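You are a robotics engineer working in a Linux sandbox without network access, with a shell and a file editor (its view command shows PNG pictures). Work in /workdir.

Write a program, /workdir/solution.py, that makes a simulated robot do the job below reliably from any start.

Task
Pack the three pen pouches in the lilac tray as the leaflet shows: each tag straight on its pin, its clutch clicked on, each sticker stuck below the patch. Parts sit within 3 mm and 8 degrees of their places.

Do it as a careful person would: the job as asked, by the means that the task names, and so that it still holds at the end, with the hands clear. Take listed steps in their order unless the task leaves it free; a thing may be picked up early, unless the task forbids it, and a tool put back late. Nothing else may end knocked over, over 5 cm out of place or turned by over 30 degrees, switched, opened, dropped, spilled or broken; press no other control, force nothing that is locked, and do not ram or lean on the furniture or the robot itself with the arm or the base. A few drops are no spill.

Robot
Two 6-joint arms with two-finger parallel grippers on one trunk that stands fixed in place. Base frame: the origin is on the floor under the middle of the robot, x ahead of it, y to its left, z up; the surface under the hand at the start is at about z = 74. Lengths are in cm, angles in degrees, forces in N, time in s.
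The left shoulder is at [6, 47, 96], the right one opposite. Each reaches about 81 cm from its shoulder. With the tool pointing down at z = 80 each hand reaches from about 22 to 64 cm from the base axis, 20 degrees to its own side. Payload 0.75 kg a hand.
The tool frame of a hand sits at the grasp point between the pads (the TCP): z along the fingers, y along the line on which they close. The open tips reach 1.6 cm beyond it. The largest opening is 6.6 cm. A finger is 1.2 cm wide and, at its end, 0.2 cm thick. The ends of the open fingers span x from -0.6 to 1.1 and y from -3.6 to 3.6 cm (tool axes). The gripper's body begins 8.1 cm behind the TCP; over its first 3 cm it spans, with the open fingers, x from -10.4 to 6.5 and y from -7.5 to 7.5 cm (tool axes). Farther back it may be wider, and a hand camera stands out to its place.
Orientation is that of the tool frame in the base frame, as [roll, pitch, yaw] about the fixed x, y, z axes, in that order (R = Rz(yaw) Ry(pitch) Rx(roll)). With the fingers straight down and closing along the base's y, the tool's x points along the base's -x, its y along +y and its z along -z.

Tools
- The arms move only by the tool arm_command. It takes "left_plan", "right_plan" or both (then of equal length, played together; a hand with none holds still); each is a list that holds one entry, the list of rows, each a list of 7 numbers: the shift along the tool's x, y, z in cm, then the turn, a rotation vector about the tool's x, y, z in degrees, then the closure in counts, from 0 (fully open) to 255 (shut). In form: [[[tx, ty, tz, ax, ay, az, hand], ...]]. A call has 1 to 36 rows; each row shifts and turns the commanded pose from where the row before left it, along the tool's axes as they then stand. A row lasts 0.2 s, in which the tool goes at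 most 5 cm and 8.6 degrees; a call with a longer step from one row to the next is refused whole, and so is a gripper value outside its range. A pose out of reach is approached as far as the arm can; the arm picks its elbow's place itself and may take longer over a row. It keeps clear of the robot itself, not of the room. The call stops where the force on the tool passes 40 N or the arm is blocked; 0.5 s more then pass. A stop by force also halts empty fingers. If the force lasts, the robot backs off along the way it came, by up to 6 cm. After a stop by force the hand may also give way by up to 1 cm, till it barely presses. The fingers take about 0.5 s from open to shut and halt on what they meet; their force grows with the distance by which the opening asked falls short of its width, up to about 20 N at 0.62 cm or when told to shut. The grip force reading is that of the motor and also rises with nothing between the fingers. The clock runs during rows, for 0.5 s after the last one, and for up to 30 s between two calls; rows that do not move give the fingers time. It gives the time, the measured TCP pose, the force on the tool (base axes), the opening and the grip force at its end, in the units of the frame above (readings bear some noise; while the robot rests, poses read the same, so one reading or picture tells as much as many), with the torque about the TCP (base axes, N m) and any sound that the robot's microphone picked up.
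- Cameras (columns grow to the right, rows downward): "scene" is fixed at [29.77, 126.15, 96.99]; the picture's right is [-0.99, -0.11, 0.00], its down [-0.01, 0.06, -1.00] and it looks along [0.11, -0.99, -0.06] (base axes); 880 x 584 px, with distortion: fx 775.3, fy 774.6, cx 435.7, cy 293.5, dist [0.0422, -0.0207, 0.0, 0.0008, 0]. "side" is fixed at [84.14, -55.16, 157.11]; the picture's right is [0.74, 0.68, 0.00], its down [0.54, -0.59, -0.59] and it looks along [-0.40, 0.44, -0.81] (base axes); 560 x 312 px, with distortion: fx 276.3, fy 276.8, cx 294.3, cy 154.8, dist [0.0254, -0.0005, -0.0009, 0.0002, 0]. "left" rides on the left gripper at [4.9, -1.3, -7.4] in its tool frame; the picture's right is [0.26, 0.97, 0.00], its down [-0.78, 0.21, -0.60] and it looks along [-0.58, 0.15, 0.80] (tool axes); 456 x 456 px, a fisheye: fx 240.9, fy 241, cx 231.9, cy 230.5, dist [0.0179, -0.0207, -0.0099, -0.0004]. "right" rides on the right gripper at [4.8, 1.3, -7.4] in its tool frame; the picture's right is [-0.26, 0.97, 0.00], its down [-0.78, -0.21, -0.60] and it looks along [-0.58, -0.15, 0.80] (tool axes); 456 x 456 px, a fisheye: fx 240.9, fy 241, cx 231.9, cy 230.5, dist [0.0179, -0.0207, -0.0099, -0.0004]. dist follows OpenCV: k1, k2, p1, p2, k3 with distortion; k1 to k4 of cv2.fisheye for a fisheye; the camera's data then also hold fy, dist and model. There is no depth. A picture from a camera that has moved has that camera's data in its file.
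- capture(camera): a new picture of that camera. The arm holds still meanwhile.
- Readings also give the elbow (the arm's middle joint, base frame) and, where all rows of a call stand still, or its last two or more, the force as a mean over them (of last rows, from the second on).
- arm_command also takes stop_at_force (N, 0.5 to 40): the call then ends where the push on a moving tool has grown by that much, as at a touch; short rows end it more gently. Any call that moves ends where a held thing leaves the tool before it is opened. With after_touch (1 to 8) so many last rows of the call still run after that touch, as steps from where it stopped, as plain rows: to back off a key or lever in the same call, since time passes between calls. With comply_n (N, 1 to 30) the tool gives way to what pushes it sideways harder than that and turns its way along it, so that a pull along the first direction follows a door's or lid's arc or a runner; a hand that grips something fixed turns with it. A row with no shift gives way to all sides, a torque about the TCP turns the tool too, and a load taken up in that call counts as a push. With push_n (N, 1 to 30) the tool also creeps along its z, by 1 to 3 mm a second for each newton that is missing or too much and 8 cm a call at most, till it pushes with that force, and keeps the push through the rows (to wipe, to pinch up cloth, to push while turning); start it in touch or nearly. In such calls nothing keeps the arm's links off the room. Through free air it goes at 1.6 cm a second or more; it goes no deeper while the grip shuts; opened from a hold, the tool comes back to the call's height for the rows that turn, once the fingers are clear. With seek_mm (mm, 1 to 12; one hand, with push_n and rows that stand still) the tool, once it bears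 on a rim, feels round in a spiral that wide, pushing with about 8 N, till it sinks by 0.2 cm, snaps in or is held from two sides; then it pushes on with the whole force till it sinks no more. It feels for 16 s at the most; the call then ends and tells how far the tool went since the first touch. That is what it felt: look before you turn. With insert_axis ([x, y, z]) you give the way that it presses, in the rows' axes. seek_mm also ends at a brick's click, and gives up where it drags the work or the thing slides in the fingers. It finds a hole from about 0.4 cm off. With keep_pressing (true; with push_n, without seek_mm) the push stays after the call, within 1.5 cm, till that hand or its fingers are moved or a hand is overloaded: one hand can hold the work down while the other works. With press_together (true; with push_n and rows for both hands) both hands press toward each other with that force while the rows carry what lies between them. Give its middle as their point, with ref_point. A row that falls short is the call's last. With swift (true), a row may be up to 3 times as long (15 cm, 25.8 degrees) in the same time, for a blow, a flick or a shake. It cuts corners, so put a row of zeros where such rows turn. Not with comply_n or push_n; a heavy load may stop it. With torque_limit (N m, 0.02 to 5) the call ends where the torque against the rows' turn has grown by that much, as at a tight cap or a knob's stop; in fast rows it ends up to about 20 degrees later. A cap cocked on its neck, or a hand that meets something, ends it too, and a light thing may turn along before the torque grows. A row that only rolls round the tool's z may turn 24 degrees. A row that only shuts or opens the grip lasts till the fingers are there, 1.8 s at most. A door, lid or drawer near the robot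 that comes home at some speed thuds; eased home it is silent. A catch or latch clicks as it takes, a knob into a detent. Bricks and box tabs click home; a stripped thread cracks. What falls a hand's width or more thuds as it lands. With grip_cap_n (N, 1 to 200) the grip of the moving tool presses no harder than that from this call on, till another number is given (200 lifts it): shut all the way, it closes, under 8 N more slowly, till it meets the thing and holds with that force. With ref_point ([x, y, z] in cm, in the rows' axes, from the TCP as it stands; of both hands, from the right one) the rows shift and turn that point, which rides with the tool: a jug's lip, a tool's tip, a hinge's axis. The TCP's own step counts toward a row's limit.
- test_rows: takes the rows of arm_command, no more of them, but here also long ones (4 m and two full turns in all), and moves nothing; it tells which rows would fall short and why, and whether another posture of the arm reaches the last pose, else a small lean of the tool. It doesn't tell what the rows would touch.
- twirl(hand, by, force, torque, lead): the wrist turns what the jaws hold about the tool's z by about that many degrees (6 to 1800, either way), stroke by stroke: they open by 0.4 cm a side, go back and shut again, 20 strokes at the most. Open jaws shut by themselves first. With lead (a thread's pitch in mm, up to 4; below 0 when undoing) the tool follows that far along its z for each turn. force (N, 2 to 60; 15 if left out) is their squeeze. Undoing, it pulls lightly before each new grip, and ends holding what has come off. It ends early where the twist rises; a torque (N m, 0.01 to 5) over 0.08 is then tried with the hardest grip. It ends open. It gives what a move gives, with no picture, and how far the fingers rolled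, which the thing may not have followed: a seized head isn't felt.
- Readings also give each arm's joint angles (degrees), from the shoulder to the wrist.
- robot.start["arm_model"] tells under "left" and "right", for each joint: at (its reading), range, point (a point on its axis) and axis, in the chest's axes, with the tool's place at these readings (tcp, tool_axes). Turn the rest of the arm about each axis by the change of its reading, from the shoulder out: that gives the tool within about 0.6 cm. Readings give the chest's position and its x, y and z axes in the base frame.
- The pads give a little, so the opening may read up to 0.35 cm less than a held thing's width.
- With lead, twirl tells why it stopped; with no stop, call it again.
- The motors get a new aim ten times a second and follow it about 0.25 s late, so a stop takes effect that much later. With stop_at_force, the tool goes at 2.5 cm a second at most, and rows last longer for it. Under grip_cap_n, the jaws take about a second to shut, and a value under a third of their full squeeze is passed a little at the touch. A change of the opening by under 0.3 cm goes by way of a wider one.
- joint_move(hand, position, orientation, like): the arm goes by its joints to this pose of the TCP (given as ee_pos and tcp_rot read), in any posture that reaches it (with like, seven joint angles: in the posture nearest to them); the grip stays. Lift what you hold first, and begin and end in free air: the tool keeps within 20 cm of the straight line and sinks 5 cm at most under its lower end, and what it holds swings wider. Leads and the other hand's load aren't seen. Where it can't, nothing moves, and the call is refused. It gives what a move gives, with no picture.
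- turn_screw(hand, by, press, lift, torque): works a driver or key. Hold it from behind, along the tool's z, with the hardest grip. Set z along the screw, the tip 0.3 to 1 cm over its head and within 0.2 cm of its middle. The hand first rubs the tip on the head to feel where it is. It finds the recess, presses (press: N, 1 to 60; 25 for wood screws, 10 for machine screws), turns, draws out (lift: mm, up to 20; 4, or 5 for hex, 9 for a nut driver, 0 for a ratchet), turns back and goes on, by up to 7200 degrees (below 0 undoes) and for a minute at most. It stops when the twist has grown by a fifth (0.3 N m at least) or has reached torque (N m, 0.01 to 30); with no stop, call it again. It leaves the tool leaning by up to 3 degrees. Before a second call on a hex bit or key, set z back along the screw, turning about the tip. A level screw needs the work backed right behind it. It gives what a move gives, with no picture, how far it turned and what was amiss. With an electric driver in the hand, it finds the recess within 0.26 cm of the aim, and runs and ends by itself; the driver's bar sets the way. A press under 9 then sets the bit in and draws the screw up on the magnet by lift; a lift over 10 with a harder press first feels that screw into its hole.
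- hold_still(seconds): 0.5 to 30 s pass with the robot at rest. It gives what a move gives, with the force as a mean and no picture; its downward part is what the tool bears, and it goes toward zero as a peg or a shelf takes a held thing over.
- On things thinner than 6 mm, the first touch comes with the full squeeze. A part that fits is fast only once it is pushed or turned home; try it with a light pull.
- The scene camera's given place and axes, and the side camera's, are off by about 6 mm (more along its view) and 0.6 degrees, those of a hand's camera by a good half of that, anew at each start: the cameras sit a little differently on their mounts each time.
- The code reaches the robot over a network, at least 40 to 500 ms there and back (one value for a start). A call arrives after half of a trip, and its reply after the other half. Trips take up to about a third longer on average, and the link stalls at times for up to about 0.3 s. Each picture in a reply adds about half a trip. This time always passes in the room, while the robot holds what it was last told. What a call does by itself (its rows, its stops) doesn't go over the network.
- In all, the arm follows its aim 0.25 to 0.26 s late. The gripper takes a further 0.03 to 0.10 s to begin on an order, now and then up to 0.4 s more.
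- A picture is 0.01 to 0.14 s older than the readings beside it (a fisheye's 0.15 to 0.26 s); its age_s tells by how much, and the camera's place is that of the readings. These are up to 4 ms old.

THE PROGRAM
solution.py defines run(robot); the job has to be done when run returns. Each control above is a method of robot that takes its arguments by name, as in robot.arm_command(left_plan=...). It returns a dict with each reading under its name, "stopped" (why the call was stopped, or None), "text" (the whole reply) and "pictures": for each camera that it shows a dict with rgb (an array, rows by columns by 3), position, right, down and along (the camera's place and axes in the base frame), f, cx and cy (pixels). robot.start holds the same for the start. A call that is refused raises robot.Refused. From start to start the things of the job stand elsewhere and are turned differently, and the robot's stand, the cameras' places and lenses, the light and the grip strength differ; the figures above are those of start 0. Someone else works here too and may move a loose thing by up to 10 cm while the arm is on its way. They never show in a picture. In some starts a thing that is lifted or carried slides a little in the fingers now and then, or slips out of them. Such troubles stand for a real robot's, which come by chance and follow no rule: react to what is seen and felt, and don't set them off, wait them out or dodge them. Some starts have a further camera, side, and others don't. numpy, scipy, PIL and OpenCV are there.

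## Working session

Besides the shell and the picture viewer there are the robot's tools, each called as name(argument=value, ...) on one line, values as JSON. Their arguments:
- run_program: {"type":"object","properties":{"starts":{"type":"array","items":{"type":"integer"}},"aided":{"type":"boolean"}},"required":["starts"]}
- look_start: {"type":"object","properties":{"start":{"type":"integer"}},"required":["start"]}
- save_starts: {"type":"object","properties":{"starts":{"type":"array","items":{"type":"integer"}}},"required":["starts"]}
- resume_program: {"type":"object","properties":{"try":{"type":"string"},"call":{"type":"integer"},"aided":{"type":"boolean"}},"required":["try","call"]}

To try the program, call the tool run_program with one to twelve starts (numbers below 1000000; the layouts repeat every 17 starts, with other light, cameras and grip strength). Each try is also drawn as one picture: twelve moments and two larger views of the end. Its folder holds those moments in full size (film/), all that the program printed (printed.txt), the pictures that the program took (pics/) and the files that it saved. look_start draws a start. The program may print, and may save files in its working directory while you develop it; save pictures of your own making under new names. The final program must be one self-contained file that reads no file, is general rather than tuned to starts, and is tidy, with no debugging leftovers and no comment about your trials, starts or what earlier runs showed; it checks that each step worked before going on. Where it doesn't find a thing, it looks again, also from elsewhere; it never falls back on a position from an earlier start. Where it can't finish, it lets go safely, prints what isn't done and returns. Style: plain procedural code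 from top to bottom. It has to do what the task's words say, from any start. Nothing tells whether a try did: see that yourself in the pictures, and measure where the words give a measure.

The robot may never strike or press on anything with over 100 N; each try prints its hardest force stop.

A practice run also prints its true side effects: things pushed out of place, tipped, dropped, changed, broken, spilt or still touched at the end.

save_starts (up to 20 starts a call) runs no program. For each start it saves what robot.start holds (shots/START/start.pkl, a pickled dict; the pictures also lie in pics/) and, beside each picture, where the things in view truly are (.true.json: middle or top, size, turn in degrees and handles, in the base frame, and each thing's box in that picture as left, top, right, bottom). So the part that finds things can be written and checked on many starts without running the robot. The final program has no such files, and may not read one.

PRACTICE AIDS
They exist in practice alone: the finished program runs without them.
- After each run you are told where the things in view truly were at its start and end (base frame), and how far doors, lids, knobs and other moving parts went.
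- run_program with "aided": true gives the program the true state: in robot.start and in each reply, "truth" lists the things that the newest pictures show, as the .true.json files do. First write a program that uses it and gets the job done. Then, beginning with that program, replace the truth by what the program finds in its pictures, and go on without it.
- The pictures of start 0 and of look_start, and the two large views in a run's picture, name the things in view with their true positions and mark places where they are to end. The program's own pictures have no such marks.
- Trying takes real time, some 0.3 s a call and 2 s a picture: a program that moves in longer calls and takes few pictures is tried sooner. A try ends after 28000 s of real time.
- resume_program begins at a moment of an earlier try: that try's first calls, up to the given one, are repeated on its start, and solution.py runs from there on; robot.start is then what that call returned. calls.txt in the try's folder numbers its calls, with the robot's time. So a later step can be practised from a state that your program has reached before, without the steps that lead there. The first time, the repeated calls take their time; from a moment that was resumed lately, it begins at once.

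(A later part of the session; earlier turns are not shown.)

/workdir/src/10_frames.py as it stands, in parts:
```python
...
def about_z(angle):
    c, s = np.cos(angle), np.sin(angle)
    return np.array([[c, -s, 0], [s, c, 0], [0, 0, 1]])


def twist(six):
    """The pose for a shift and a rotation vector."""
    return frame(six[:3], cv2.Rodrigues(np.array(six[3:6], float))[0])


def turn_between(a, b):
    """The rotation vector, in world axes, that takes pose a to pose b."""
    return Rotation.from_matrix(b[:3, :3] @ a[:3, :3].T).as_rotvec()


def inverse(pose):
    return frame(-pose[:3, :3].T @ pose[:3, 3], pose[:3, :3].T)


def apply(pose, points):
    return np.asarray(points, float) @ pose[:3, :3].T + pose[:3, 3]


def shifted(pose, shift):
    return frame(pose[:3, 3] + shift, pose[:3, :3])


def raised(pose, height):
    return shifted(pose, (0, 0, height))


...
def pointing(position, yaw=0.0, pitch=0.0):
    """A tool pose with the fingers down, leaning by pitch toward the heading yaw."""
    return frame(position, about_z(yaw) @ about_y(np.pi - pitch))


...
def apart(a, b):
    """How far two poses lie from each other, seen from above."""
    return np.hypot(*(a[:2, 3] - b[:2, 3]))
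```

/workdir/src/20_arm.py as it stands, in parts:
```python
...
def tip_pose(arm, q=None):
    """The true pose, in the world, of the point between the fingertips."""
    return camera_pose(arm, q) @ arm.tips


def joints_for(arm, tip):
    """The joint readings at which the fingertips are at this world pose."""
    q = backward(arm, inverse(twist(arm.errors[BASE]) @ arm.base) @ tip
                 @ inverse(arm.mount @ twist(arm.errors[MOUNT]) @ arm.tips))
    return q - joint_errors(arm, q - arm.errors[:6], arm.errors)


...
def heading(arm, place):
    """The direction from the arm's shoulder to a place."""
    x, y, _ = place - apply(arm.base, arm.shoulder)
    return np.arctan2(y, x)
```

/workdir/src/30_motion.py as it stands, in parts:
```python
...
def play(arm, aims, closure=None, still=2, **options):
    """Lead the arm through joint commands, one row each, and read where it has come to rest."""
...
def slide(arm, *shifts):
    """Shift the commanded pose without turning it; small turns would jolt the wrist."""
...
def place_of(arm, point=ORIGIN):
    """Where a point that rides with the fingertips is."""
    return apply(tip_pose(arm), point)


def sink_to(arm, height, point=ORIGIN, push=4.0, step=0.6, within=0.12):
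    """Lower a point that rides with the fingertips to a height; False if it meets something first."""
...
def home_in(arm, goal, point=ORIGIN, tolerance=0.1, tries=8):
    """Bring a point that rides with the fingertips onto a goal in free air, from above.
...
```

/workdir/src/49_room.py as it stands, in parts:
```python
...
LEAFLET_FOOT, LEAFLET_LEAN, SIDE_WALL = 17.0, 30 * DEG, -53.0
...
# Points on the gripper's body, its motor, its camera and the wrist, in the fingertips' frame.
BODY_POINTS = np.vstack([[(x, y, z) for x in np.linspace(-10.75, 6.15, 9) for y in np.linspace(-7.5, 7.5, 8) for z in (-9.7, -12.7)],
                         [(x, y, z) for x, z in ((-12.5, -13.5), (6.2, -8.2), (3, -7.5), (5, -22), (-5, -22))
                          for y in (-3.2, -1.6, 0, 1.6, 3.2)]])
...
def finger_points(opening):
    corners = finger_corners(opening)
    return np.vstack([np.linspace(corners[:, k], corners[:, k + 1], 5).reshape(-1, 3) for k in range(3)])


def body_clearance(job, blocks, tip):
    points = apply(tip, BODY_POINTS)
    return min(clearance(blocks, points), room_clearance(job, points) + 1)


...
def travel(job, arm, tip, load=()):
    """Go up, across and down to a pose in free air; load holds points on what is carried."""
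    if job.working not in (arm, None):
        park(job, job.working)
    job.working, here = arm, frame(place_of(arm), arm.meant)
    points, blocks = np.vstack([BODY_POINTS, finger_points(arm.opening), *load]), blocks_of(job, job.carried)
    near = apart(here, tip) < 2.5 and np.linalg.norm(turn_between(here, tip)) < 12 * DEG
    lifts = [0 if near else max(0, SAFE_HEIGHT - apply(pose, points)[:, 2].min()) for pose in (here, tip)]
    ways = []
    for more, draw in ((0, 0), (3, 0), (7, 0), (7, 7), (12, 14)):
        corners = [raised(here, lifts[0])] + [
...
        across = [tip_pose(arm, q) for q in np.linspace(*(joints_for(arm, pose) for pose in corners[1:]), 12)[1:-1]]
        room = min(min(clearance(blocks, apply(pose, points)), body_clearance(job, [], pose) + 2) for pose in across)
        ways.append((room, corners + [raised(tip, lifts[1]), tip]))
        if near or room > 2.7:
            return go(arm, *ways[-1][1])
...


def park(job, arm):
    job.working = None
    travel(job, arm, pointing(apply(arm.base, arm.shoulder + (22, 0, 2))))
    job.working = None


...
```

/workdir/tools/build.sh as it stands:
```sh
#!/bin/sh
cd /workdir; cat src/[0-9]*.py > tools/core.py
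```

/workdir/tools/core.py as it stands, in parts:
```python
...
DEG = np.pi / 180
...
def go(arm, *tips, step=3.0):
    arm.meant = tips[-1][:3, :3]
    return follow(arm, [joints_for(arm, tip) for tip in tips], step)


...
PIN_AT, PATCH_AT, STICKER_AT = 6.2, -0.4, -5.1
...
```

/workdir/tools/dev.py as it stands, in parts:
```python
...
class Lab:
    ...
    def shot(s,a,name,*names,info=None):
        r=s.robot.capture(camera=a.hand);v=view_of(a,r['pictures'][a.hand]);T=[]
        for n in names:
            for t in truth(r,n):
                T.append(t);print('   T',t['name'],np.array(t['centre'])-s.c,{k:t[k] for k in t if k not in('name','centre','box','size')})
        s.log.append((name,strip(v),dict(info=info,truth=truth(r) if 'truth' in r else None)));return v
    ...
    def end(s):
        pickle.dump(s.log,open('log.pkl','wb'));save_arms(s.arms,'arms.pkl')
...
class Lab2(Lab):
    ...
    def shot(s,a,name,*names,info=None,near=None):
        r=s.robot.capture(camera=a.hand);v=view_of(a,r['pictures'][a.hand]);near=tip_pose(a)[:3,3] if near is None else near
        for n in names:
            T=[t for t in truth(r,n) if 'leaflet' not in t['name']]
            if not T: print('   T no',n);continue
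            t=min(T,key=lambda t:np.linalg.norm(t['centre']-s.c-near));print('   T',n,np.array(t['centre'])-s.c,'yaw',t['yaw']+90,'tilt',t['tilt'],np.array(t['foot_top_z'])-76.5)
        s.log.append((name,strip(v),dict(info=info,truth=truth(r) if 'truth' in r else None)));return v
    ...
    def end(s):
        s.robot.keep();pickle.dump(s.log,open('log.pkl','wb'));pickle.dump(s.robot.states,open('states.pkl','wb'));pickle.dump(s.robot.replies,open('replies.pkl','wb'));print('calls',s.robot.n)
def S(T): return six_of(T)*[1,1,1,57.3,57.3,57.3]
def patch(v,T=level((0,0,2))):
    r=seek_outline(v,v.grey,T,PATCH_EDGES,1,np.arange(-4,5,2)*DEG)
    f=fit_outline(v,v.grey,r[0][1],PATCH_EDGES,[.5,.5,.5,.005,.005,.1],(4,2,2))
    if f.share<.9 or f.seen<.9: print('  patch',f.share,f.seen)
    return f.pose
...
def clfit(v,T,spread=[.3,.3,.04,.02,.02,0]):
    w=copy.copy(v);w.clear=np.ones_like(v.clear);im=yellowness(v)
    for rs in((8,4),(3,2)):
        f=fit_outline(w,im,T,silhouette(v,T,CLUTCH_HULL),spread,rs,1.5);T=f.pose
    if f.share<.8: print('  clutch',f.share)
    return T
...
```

View /workdir/v/a.png

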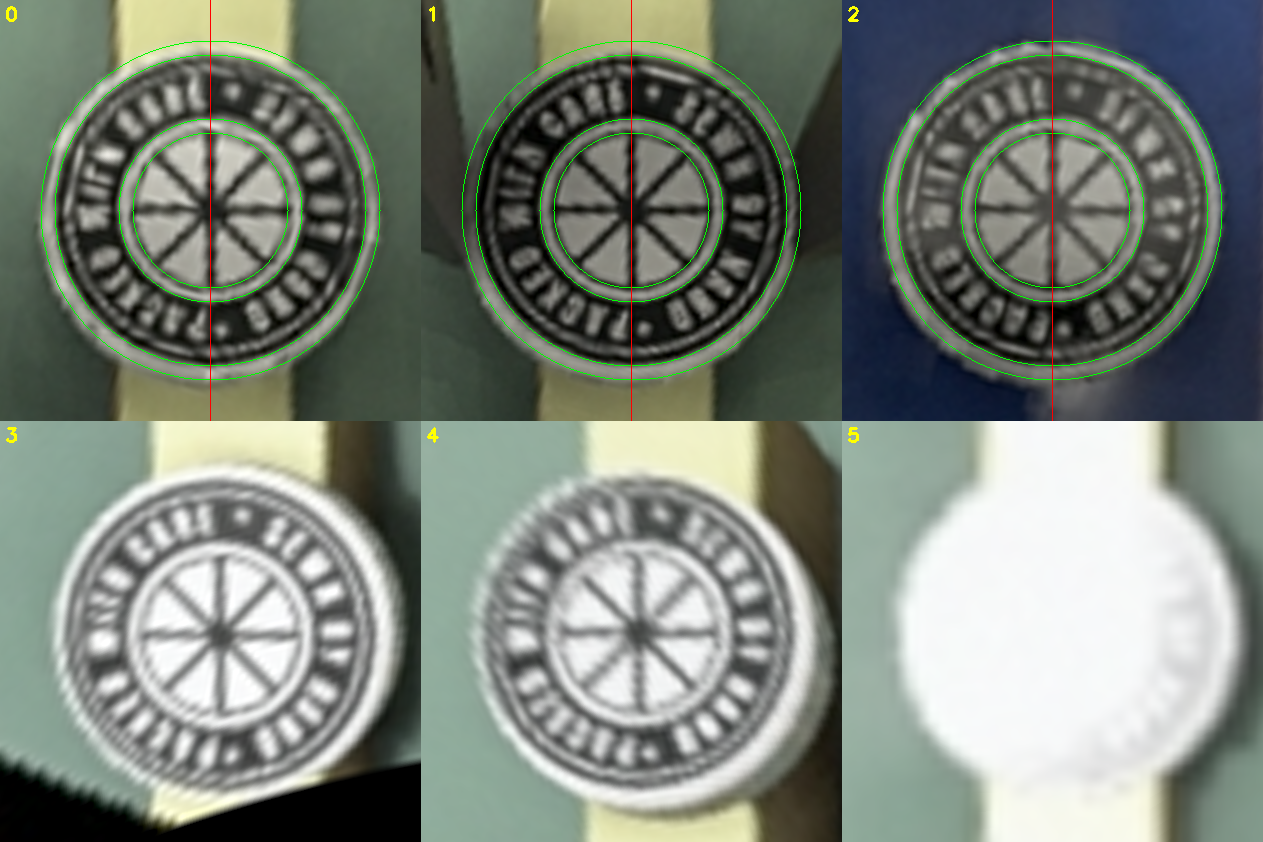

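```bash
cd /workdir; cat runs/024_start0/solution.py; cut -c1-170 runs/024_start0/printed.txt | tail -30
```

```text
import sys;sys.path.insert(0,'/workdir/tools')
from dev import *
def run(robot):
    L=Lab2(robot,'023_start0',106);a=L.arms['right']
    grip=pointing((0,0,-0.8),0,10*DEG);held=inverse(grip)
    v=L.shot(a,'over','clutch');K=clfit(v,tip_pose(a)@held);held=inverse(tip_pose(a))@K;P=patch(v);print(S(K),S(grip@held))
    foot=apply(held,(0,0,-1.3));pin=apply(P,(PIN_AT,0,0))
    home_in(a,pin+(0,0,1.45),foot,tolerance=0.04);L.shot(a,'homed','clutch')
    f0=a.force[2]
    for k in range(16):
        slide(a,(0,0,-0.25));L.say(a,str(-miss_of(a,pin,foot)))
        if a.force[2]>f0+22 or 'click' in a.reply['text']: break
    L.shot(a,'pressed','clutch','blue pen','tray')
    L.end()
   T clutch [ 6.6 -0.5  4.6] yaw 240.0 tilt 2 [3.9 5.3]
  patch 1.0 0.6714285714285714
[ 6.55 -0.5   5.2  -3.32 -1.04 -1.03] [-0.07  0.01 -0.12 -2.56 -0.75  0.01]
   T clutch [6.4 0.  4.3] yaw 239.0 tilt 1 [3.7 5. ]
119 [ 0.   -0.04  1.31] [6.42 0.02 3.94] lead [-0.4 -0.1  1.2 -0.9 -0.9  0.1] F [-1.2 -0.4  3. ] o 1.41  
120 [ 0.05 -0.02  1.18] [6.47 0.04 3.81] lead [-0.4  0.   1.3 -0.9 -0.9  0.2] F [-0.4 -0.   3.4] o 1.41  
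121 [ 0.06 -0.01  0.88] [6.48 0.06 3.51] lead [-0.3 -0.1  1.3 -0.9 -1.   0.2] F [-1.3 -0.4  3.2] o 1.41  
122 [ 0.08 -0.01  0.61] [6.49 0.05 3.24] lead [-0.3 -0.   1.2 -0.9 -0.8  0.3] F [1.  0.8 3.4] o 1.41  
123 [ 0.07 -0.01  0.45] [6.49 0.05 3.07] lead [-0.3  0.1  1.2 -0.9 -0.9  0.3] F [1.6 1.2 3.3] o 1.41  
124 [ 0.1  -0.01  0.23] [6.52 0.05 2.86] lead [-0.3  0.1  1.2 -0.8 -0.9  0.4] F [1.2 1.5 3.9] o 1.41  
125 [0.09 0.01 0.08] [6.5  0.07 2.71] lead [-0.4  0.2  1.2 -0.9 -0.9  0.4] F [-0.3  0.3  5.3] o 1.41  ['heard: snap']
126 [0.13 0.02 0.06] [6.55 0.08 2.69] lead [-0.4  0.5  1.2 -0.8 -1.   0.3] F [2.1 1.8 9.4] o 1.41  
127 [0.22 0.02 0.06] [6.63 0.08 2.69] lead [-0.3  0.7  1.2 -0.7 -1.   0.2] F [ 0.4  0.9 11.6] o 1.41  
128 [0.26 0.05 0.03] [6.67 0.11 2.65] lead [-0.3  1.   1.1 -0.7 -1.   0.3] F [ 1.1  1.6 12.4] o 1.41  
129 [0.3  0.1  0.02] [6.71 0.16 2.65] lead [-0.3  1.2  1.1 -0.7 -1.1  0.4] F [-2.8 -1.7 13.7] o 1.41  
130 [ 0.37  0.11 -0.19] [6.78 0.16 2.44] lead [-0.3  1.2  1.2 -0.7 -1.1  0.4] F [-3.7 -2.9 14.1] o 1.41  
131 [ 0.4   0.15 -0.38] [6.81 0.2  2.24] lead [-0.3  1.2  1.3 -0.7 -1.1  0.5] F [-3.8 -3.1 14.2] o 1.41  
132 [ 0.42  0.17 -0.39] [6.83 0.23 2.23] lead [-0.3  1.5  1.2 -0.7 -1.2  0.4] F [-2.1 -1.5 16. ] o 1.41  
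133 [ 0.46  0.2  -0.39] [6.86 0.26 2.24] lead [-0.3  1.8  1.2 -0.7 -1.3  0.5] F [-5.5 -4.5 18. ] o 1.41  
134 [ 0.49  0.22 -0.4 ] [6.9  0.27 2.23] lead [-0.3  2.   1.3 -0.7 -1.5  0.5] F [-5.2 -3.5 21.1] o 1.41  
   T clutch [6.6 0.3 2.8] yaw 242.0 tilt 1 [2.1 3.5]
   T blue pen [0.4 0.3 0.9] yaw 0.0 tilt 1 [-1.3  3.1]
   T tray [ 0.2  0.1 -0.8] yaw 0.0 tilt 0 [-1.6  0. ]
calls 135
```

```bash
cd /workdir; python - <<'E'
p='/workdir/src/49_room.py';s=open(p).read()
s=s.replace("SAFE_HEIGHT = 6.0","SAFE_HEIGHT = 6.5                                         # things reach up to 3.5")
a=s.index("    points, blocks = np.vstack([BODY_POINTS, finger");b=s.index("def park")
s=s[:a]+'''    points = np.vstack([BODY_POINTS, finger_points(arm.opening), *load])
    if apart(here, tip) < 2.5 and np.linalg.norm(turn_between(here, tip)) < 12 * DEG:
        top = max(here[2, 3], tip[2, 3] + 1)
        return go(arm, raised(here, top - here[2, 3]), raised(tip, top - tip[2, 3]), tip)
    lifts = [max(0, SAFE_HEIGHT + 0.5 - apply(pose, points)[:, 2].min()) for pose in (here, tip)]
    ways = []
    for more, draw in ((0, 0), (2, 0), (5, 0), (10, 0), (6, 7), (14, 14)):
        corners = [shifted(pose, about_z(heading(arm, pose[:3, 3])) @ (-draw, 0, lift + more)) for pose, lift in zip((here, tip), lifts)]
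        across = [tip_pose(arm, q) for q in np.linspace(*(joints_for(arm, pose) for pose in corners), 14)[1:-1]]
        room = min(min(apply(pose, points)[:, 2].min() - SAFE_HEIGHT, body_clearance(job, [], pose)) for pose in across)
        ways.append((room, [raised(here, lifts[0]), *corners, raised(tip, lifts[1]), tip]))
        if room > 0:
            break
    return go(arm, *max(ways, key=lambda way: way[0])[1])


'''+s[b:]
open(p,'w').write(s)
E
sh tools/build.sh
cat > solution.py <<'E'
import sys;sys.path.insert(0,'/workdir/tools')
from dev import *
def run(robot):
    L=Lab2(robot,'024_start0',118);a=L.arms['right'];a.drag=3.3
    try: main(L,a)
    finally: L.end()
def main(L,a):
    grip=pointing((0,0,-0.8),0,10*DEG);held=inverse(grip)@twist((-.07,.01,-.12,0,0,0))
    v=L.shot(a,'over','clutch');K=clfit(v,tip_pose(a)@held);held=inverse(tip_pose(a))@K;P=patch(v);print(S(K),S(grip@held))
    foot=apply(held,(0,0,-1.3));pin=apply(P,(PIN_AT,0,0))
    for off in ((0,.1),(0,-.1),(0,.18),(0,-.18),(.15,0),(-.15,0),(.25,0),(-.25,0),(0,.28),(0,-.28),(.35,0),(-.35,0)):
        ok=home_in(a,pin+(*off,1.4),foot,tolerance=0.04);s=place_of(a,foot)-pin
        sink_to(a,pin[2]+1.0,foot,step=.25);m=place_of(a,foot)-pin
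        r=sink_to(a,pin[2]+.45,foot,push=2.5,step=.2)
        print(off,ok,s,m,r,place_of(a,foot)-pin,a.force,round(a.drag,1),a.reply.get('heard'))
        if a.reply.get('heard'): break
        slide(a,(0,0,1.5))
    v=L.shot(a,'over','clutch','blue pen');K=clfit(v,tip_pose(a)@held);print(S(inverse(held)@inverse(tip_pose(a))@K))
E
```

```text
(no output)
```

resume_program(try="024_start0", call=118, aided=true)

```text
start 0: the program ran to its end; ended at 595 s after 165 calls; force stops 0; side effects: tag clutch is still touched; picture: runs/035_start0/film.png
truly, at the start (base frame, cm): black pen pouch middle [42.1, 14.0, 77.0], turned -88.0 degrees; small hang tag middle [35.9, -31.5, 76.2], turned -87.0 degrees; domed sticker middle [35.9, -46.1, 76.3], turned -90.0 degrees; blue pen pouch middle [42.5, 5.5, 77.0], turned -91.0 degrees; small hang tag middle [42.5, -31.5, 76.2], turned -94.0 degrees; domed sticker middle [42.5, -46.1, 76.3], turned -90.0 degrees; red pen pouch middle [47.0, 30.0, 76.1], turned -83.0 degrees; small hang tag middle [49.1, -31.5, 76.2], turned -88.0 degrees; domed sticker middle [49.1, -46.1, 76.3], turned -90.0 degrees; pin clutch middle [45.8, -39.8, 75.5], turned 151.0 degrees; pin clutch middle [31.9, -47.5, 75.5], turned 128.0 degrees; pin clutch middle [59.0, -52.7, 74.6], turned -105.0 degrees; lilac packing tray middle [43.3, -12.5, 75.7], turned -90.0 degrees; green work board middle [42.5, -12.5, 75.0], turned -90.0 degrees
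truly, at the end (base frame, cm): black pen pouch middle [42.1, 14.0, 77.0], turned -89.0 degrees; small hang tag middle [35.9, -31.5, 76.2], turned -87.0 degrees; domed sticker middle [35.9, -46.1, 76.3], turned -90.0 degrees; blue pen pouch middle [42.7, -13.0, 77.4], turned -92.0 degrees; small hang tag middle [47.6, -13.3, 78.6], turned -84.0 degrees; domed sticker middle [42.5, -46.1, 76.3], turned -90.0 degrees; red pen pouch middle [47.0, 30.0, 76.1], turned -83.0 degrees; small hang tag middle [49.1, -31.5, 76.2], turned -88.0 degrees; domed sticker middle [49.1, -46.1, 76.3], turned -90.0 degrees; pin clutch middle [49.1, -12.8, 80.1], turned 152.0 degrees; pin clutch middle [31.9, -47.5, 75.5], turned 128.0 degrees; pin clutch middle [59.0, -52.7, 74.6], turned -105.0 degrees; lilac packing tray middle [42.8, -12.9, 75.7], turned -91.0 degrees; green work board middle [42.5, -12.5, 75.0], turned -90.0 degrees; tagging leaflet middle [76.0, -7.2, 87.3], turned -101.0 degrees; blue work board middle [53.0, -12.5, 53.1], turned -90.0 degrees
   T clutch [6.4 0.  4.3] yaw 239.0 tilt 1 [3.6 5. ]
  patch 1.0 0.7571428571428571
[ 6.37  0.05  4.92 -4.   -0.35 -1.33] [-0.05  0.02 -0.13 -3.21 -0.15  0.01]
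(0, 0.1) True [-0.02  0.11  1.4 ] [0.07 0.2  1.06] False [0.08 0.16 0.83] [-2.2  -1.43  6.06] 3.3 None
(0, -0.1) True [-0.03 -0.07  1.36] [ 0.02 -0.05  1.1 ] False [ 0.1  -0.08  0.84] [-1.35 -1.21  7.12] 3.5 None
(0, 0.18) True [0.03 0.22 1.39] [0.06 0.26 0.98] False [0.12 0.25 0.85] [-2.95 -2.29  6.92] 3.5 None
(0, -0.18) True [ 0.04 -0.21  1.48] [ 0.03 -0.24  1.11] False [ 0.16 -0.19  0.84] [1.06 1.45 7.02] 3.3 None
(0.15, 0) True [0.15 0.02 1.61] [0.14 0.   1.05] False [0.22 0.04 0.81] [1.98 1.64 6.61] 3.2 None
(-0.15, 0) True [-0.14  0.03  1.47] [-0.13  0.02  0.94] False [-0.05  0.03  0.84] [-6.01 -4.58  6.84] 3.5 None
(0.25, 0) True [ 0.23 -0.03  1.45] [ 0.31 -0.01  1.05] False [0.4  0.06 0.77] [0.5  0.87 6.62] 3.5 None
(-0.25, 0) True [-0.25 -0.01  1.46] [-0.16  0.01  1.05] False [-0.12 -0.03  0.79] [2.28 2.   6.81] 3.0 None
(0, 0.28) True [0.05 0.36 1.48] [0.02 0.37 1.  ] True [0.04 0.34 0.44] [0.26 1.02 3.47] 3.8 None
(0, -0.28) True [-0.04 -0.3   1.48] [-0.06 -0.38  0.94] False [ 0.1  -0.31  0.77] [1.53 2.26 6.43] 3.4 None
(0.35, 0) True [0.36 0.04 1.6 ] [ 0.35 -0.03  0.99] True [ 0.36 -0.04  0.5 ] [-3.21 -2.25  3.35] 3.5 None
(-0.35, 0) True [-0.34 -0.01  1.35] [-0.33 -0.    1.07] False [-0.22 -0.    0.79] [1.44 1.05 6.42] 2.4 None
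   T clutch [ 5.8 -0.3  3.6] yaw 242.0 tilt 9 [2.8 4.4]
   T blue pen [-0.6 -0.5  0.9] yaw -2.0 tilt 0 [-1.2  3. ]
[-0.05  0.    0.01 -0.36  0.93  0.  ]
calls 283
```

```bash
cd /workdir; cat > solution.py <<'E'
import sys;sys.path.insert(0,'/workdir/tools')
from dev import *
def run(robot):
    L=Lab2(robot,'024_start0',118);a=L.arms['right'];a.drag=3.3
    try: main(L,a)
    finally: L.end()
def main(L,a):
    grip=pointing((0,0,-0.8),0,10*DEG);held=inverse(grip)@twist((-.07,.01,-.12,0,0,0))
    v=L.shot(a,'over','clutch','blue pen');K=clfit(v,tip_pose(a)@held);held=inverse(tip_pose(a))@K;P=patch(v);print(S(P),S(grip@held))
    foot=apply(held,(0,0,-1.3));pin=apply(P,(PIN_AT,0,0))
    off=(-.1,.15)
    ok=home_in(a,pin+(*off,1.4),foot,tolerance=0.04);sink_to(a,pin[2]+1.05,foot,step=.25);print(place_of(a,foot)-pin,a.force)
    axis=[float(x) for x in -tip_pose(a)[2,:3]];t0=a.reply['time_s']
    play(a,[],still=4,push_n=5,seek_mm=3,insert_axis=axis);print(a.reply['text']);print(place_of(a,foot)-pin,a.reply['time_s']-t0,(a.aim-a.q)/DEG)
    v=L.shot(a,'after','clutch','blue pen','tray','hang tag');print(S(patch(v)))
    a.aim=a.q.copy()
    for k in range(2): play(a,[],still=4);print(place_of(a,foot)-pin,a.force)
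E
```

```text
(no output)
```

resume_program(try="024_start0", call=118, aided=true)

```text
start 0: the program ran to its end; ended at 294 s after 16 calls; force stops 0; side effects: tag clutch is still touched; picture: runs/036_start0/film.png
truly, at the start (base frame, cm): black pen pouch middle [42.1, 14.0, 77.0], turned -88.0 degrees; small hang tag middle [35.9, -31.5, 76.2], turned -87.0 degrees; domed sticker middle [35.9, -46.1, 76.3], turned -90.0 degrees; blue pen pouch middle [42.5, 5.5, 77.0], turned -91.0 degrees; small hang tag middle [42.5, -31.5, 76.2], turned -94.0 degrees; domed sticker middle [42.5, -46.1, 76.3], turned -90.0 degrees; red pen pouch middle [47.0, 30.0, 76.1], turned -83.0 degrees; small hang tag middle [49.1, -31.5, 76.2], turned -88.0 degrees; domed sticker middle [49.1, -46.1, 76.3], turned -90.0 degrees; pin clutch middle [45.8, -39.8, 75.5], turned 151.0 degrees; pin clutch middle [31.9, -47.5, 75.5], turned 128.0 degrees; pin clutch middle [59.0, -52.7, 74.6], turned -105.0 degrees; lilac packing tray middle [43.3, -12.5, 75.7], turned -90.0 degrees; green work board middle [42.5, -12.5, 75.0], turned -90.0 degrees
truly, at the end (base frame, cm): black pen pouch middle [42.1, 14.0, 77.0], turned -88.0 degrees; small hang tag middle [35.9, -31.5, 76.2], turned -87.0 degrees; domed sticker middle [35.9, -46.1, 76.3], turned -90.0 degrees; blue pen pouch middle [43.5, -12.5, 77.4], turned -90.0 degrees; small hang tag middle [48.5, -12.6, 78.6], turned -91.0 degrees; domed sticker middle [42.5, -46.1, 76.3], turned -90.0 degrees; red pen pouch middle [47.0, 30.0, 76.1], turned -83.0 degrees; small hang tag middle [49.1, -31.5, 76.2], turned -88.0 degrees; domed sticker middle [49.1, -46.1, 76.3], turned -90.0 degrees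; pin clutch middle [49.6, -12.2, 80.1], turned 154.0 degrees; pin clutch middle [31.9, -47.5, 75.5], turned 129.0 degrees; pin clutch middle [59.0, -52.7, 74.6], turned -105.0 degrees; lilac packing tray middle [43.4, -12.5, 75.7], turned -90.0 degrees; green work board middle [42.5, -12.5, 75.0], turned -90.0 degrees; tagging leaflet middle [76.0, -7.2, 87.3], turned -101.0 degrees; blue work board middle [53.0, -12.5, 53.1], turned -90.0 degrees
   T clutch [6.4 0.  4.3] yaw 239.0 tilt 1 [3.6 5. ]
   T blue pen [0.2 0.1 0.9] yaw 0.0 tilt 0 [-1.2  2.9]
  clutch 0.7674418604651163
  patch 1.0 0.7571428571428571
[ 0.16  0.06  1.99 -0.   -0.01 -0.3 ] [-0.02 -0.01 -0.16 -2.    0.26  0.  ]
[-0.15  0.13  1.12] [-2.65 -1.61  3.26]
time_s: 291.2
left_ee_pos: [25.84, 48.81, 101.52]
left_tcp_rot: [-177.7, 3.4, 178.4]
left_wrist_force: [0.1, -0.5, 0.2]
left_mean force: [0.07, 0.01, 0.0]
left_wrist_torque: [0.0, 0.0, 0.02]
left_opening: 6.63
left_finger_force: 0.0
left_joint angles: [-8.1, -32.3, 0.0, 128.2, 2.9, 81.1, -10.1]
left_elbow: [-4.78, 45.42, 124.52]
right_ee_pos: [50.37, -13.13, 81.17]
right_tcp_rot: [-176.5, 9.2, 176.1]
right_wrist_force: [8.1, 9.2, 7.2]
right_mean force: [0.48, 1.14, 8.26]
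right_wrist_torque: [-0.01, 0.02, -0.12]
right_opening: 1.4
right_finger_force: 20.6
right_joint angles: [40.5, 48.1, 0.0, 62.9, -9.8, 65.2, 48.5]
right_elbow: [26.18, -30.09, 111.27]
right joints allow a turn about the tool's z of: [120.0, -220.0]
the right tool went since the first touch: [0.03, -0.02, -0.32]
chest position: [-0.0, -0.0, 95.99]
chest axes: [[1.0, 0.0, 0.0002], [0.0, 1.0, 0.0], [-0.0002, 0.0, 1.0]]
[0.02 0.18 0.5 ] 17.69999999999999 [-0.6  -0.17  0.26  0.    1.36 -0.1 ]
   T clutch [6.3 0.3 3.6] yaw 244.0 tilt 6 [2.8 4.3]
   T blue pen [0.2 0.  0.9] yaw 0.0 tilt 0 [-1.2  2.9]
   T tray [ 0.1  0.  -0.8] yaw 0.0 tilt 0 [-1.6  0. ]
   T hang tag [ 5.2 -0.1  2.1] yaw 0.0 tilt 0 [2.  2.1]
  patch 1.0 0.7714285714285715
[ 0.2  -0.08  1.98 -0.02 -0.01 -0.25]
[0.02 0.18 0.5 ] [8.   7.42 7.07]
[0.01 0.17 0.5 ] [7.56 6.88 6.79]
calls 134
```

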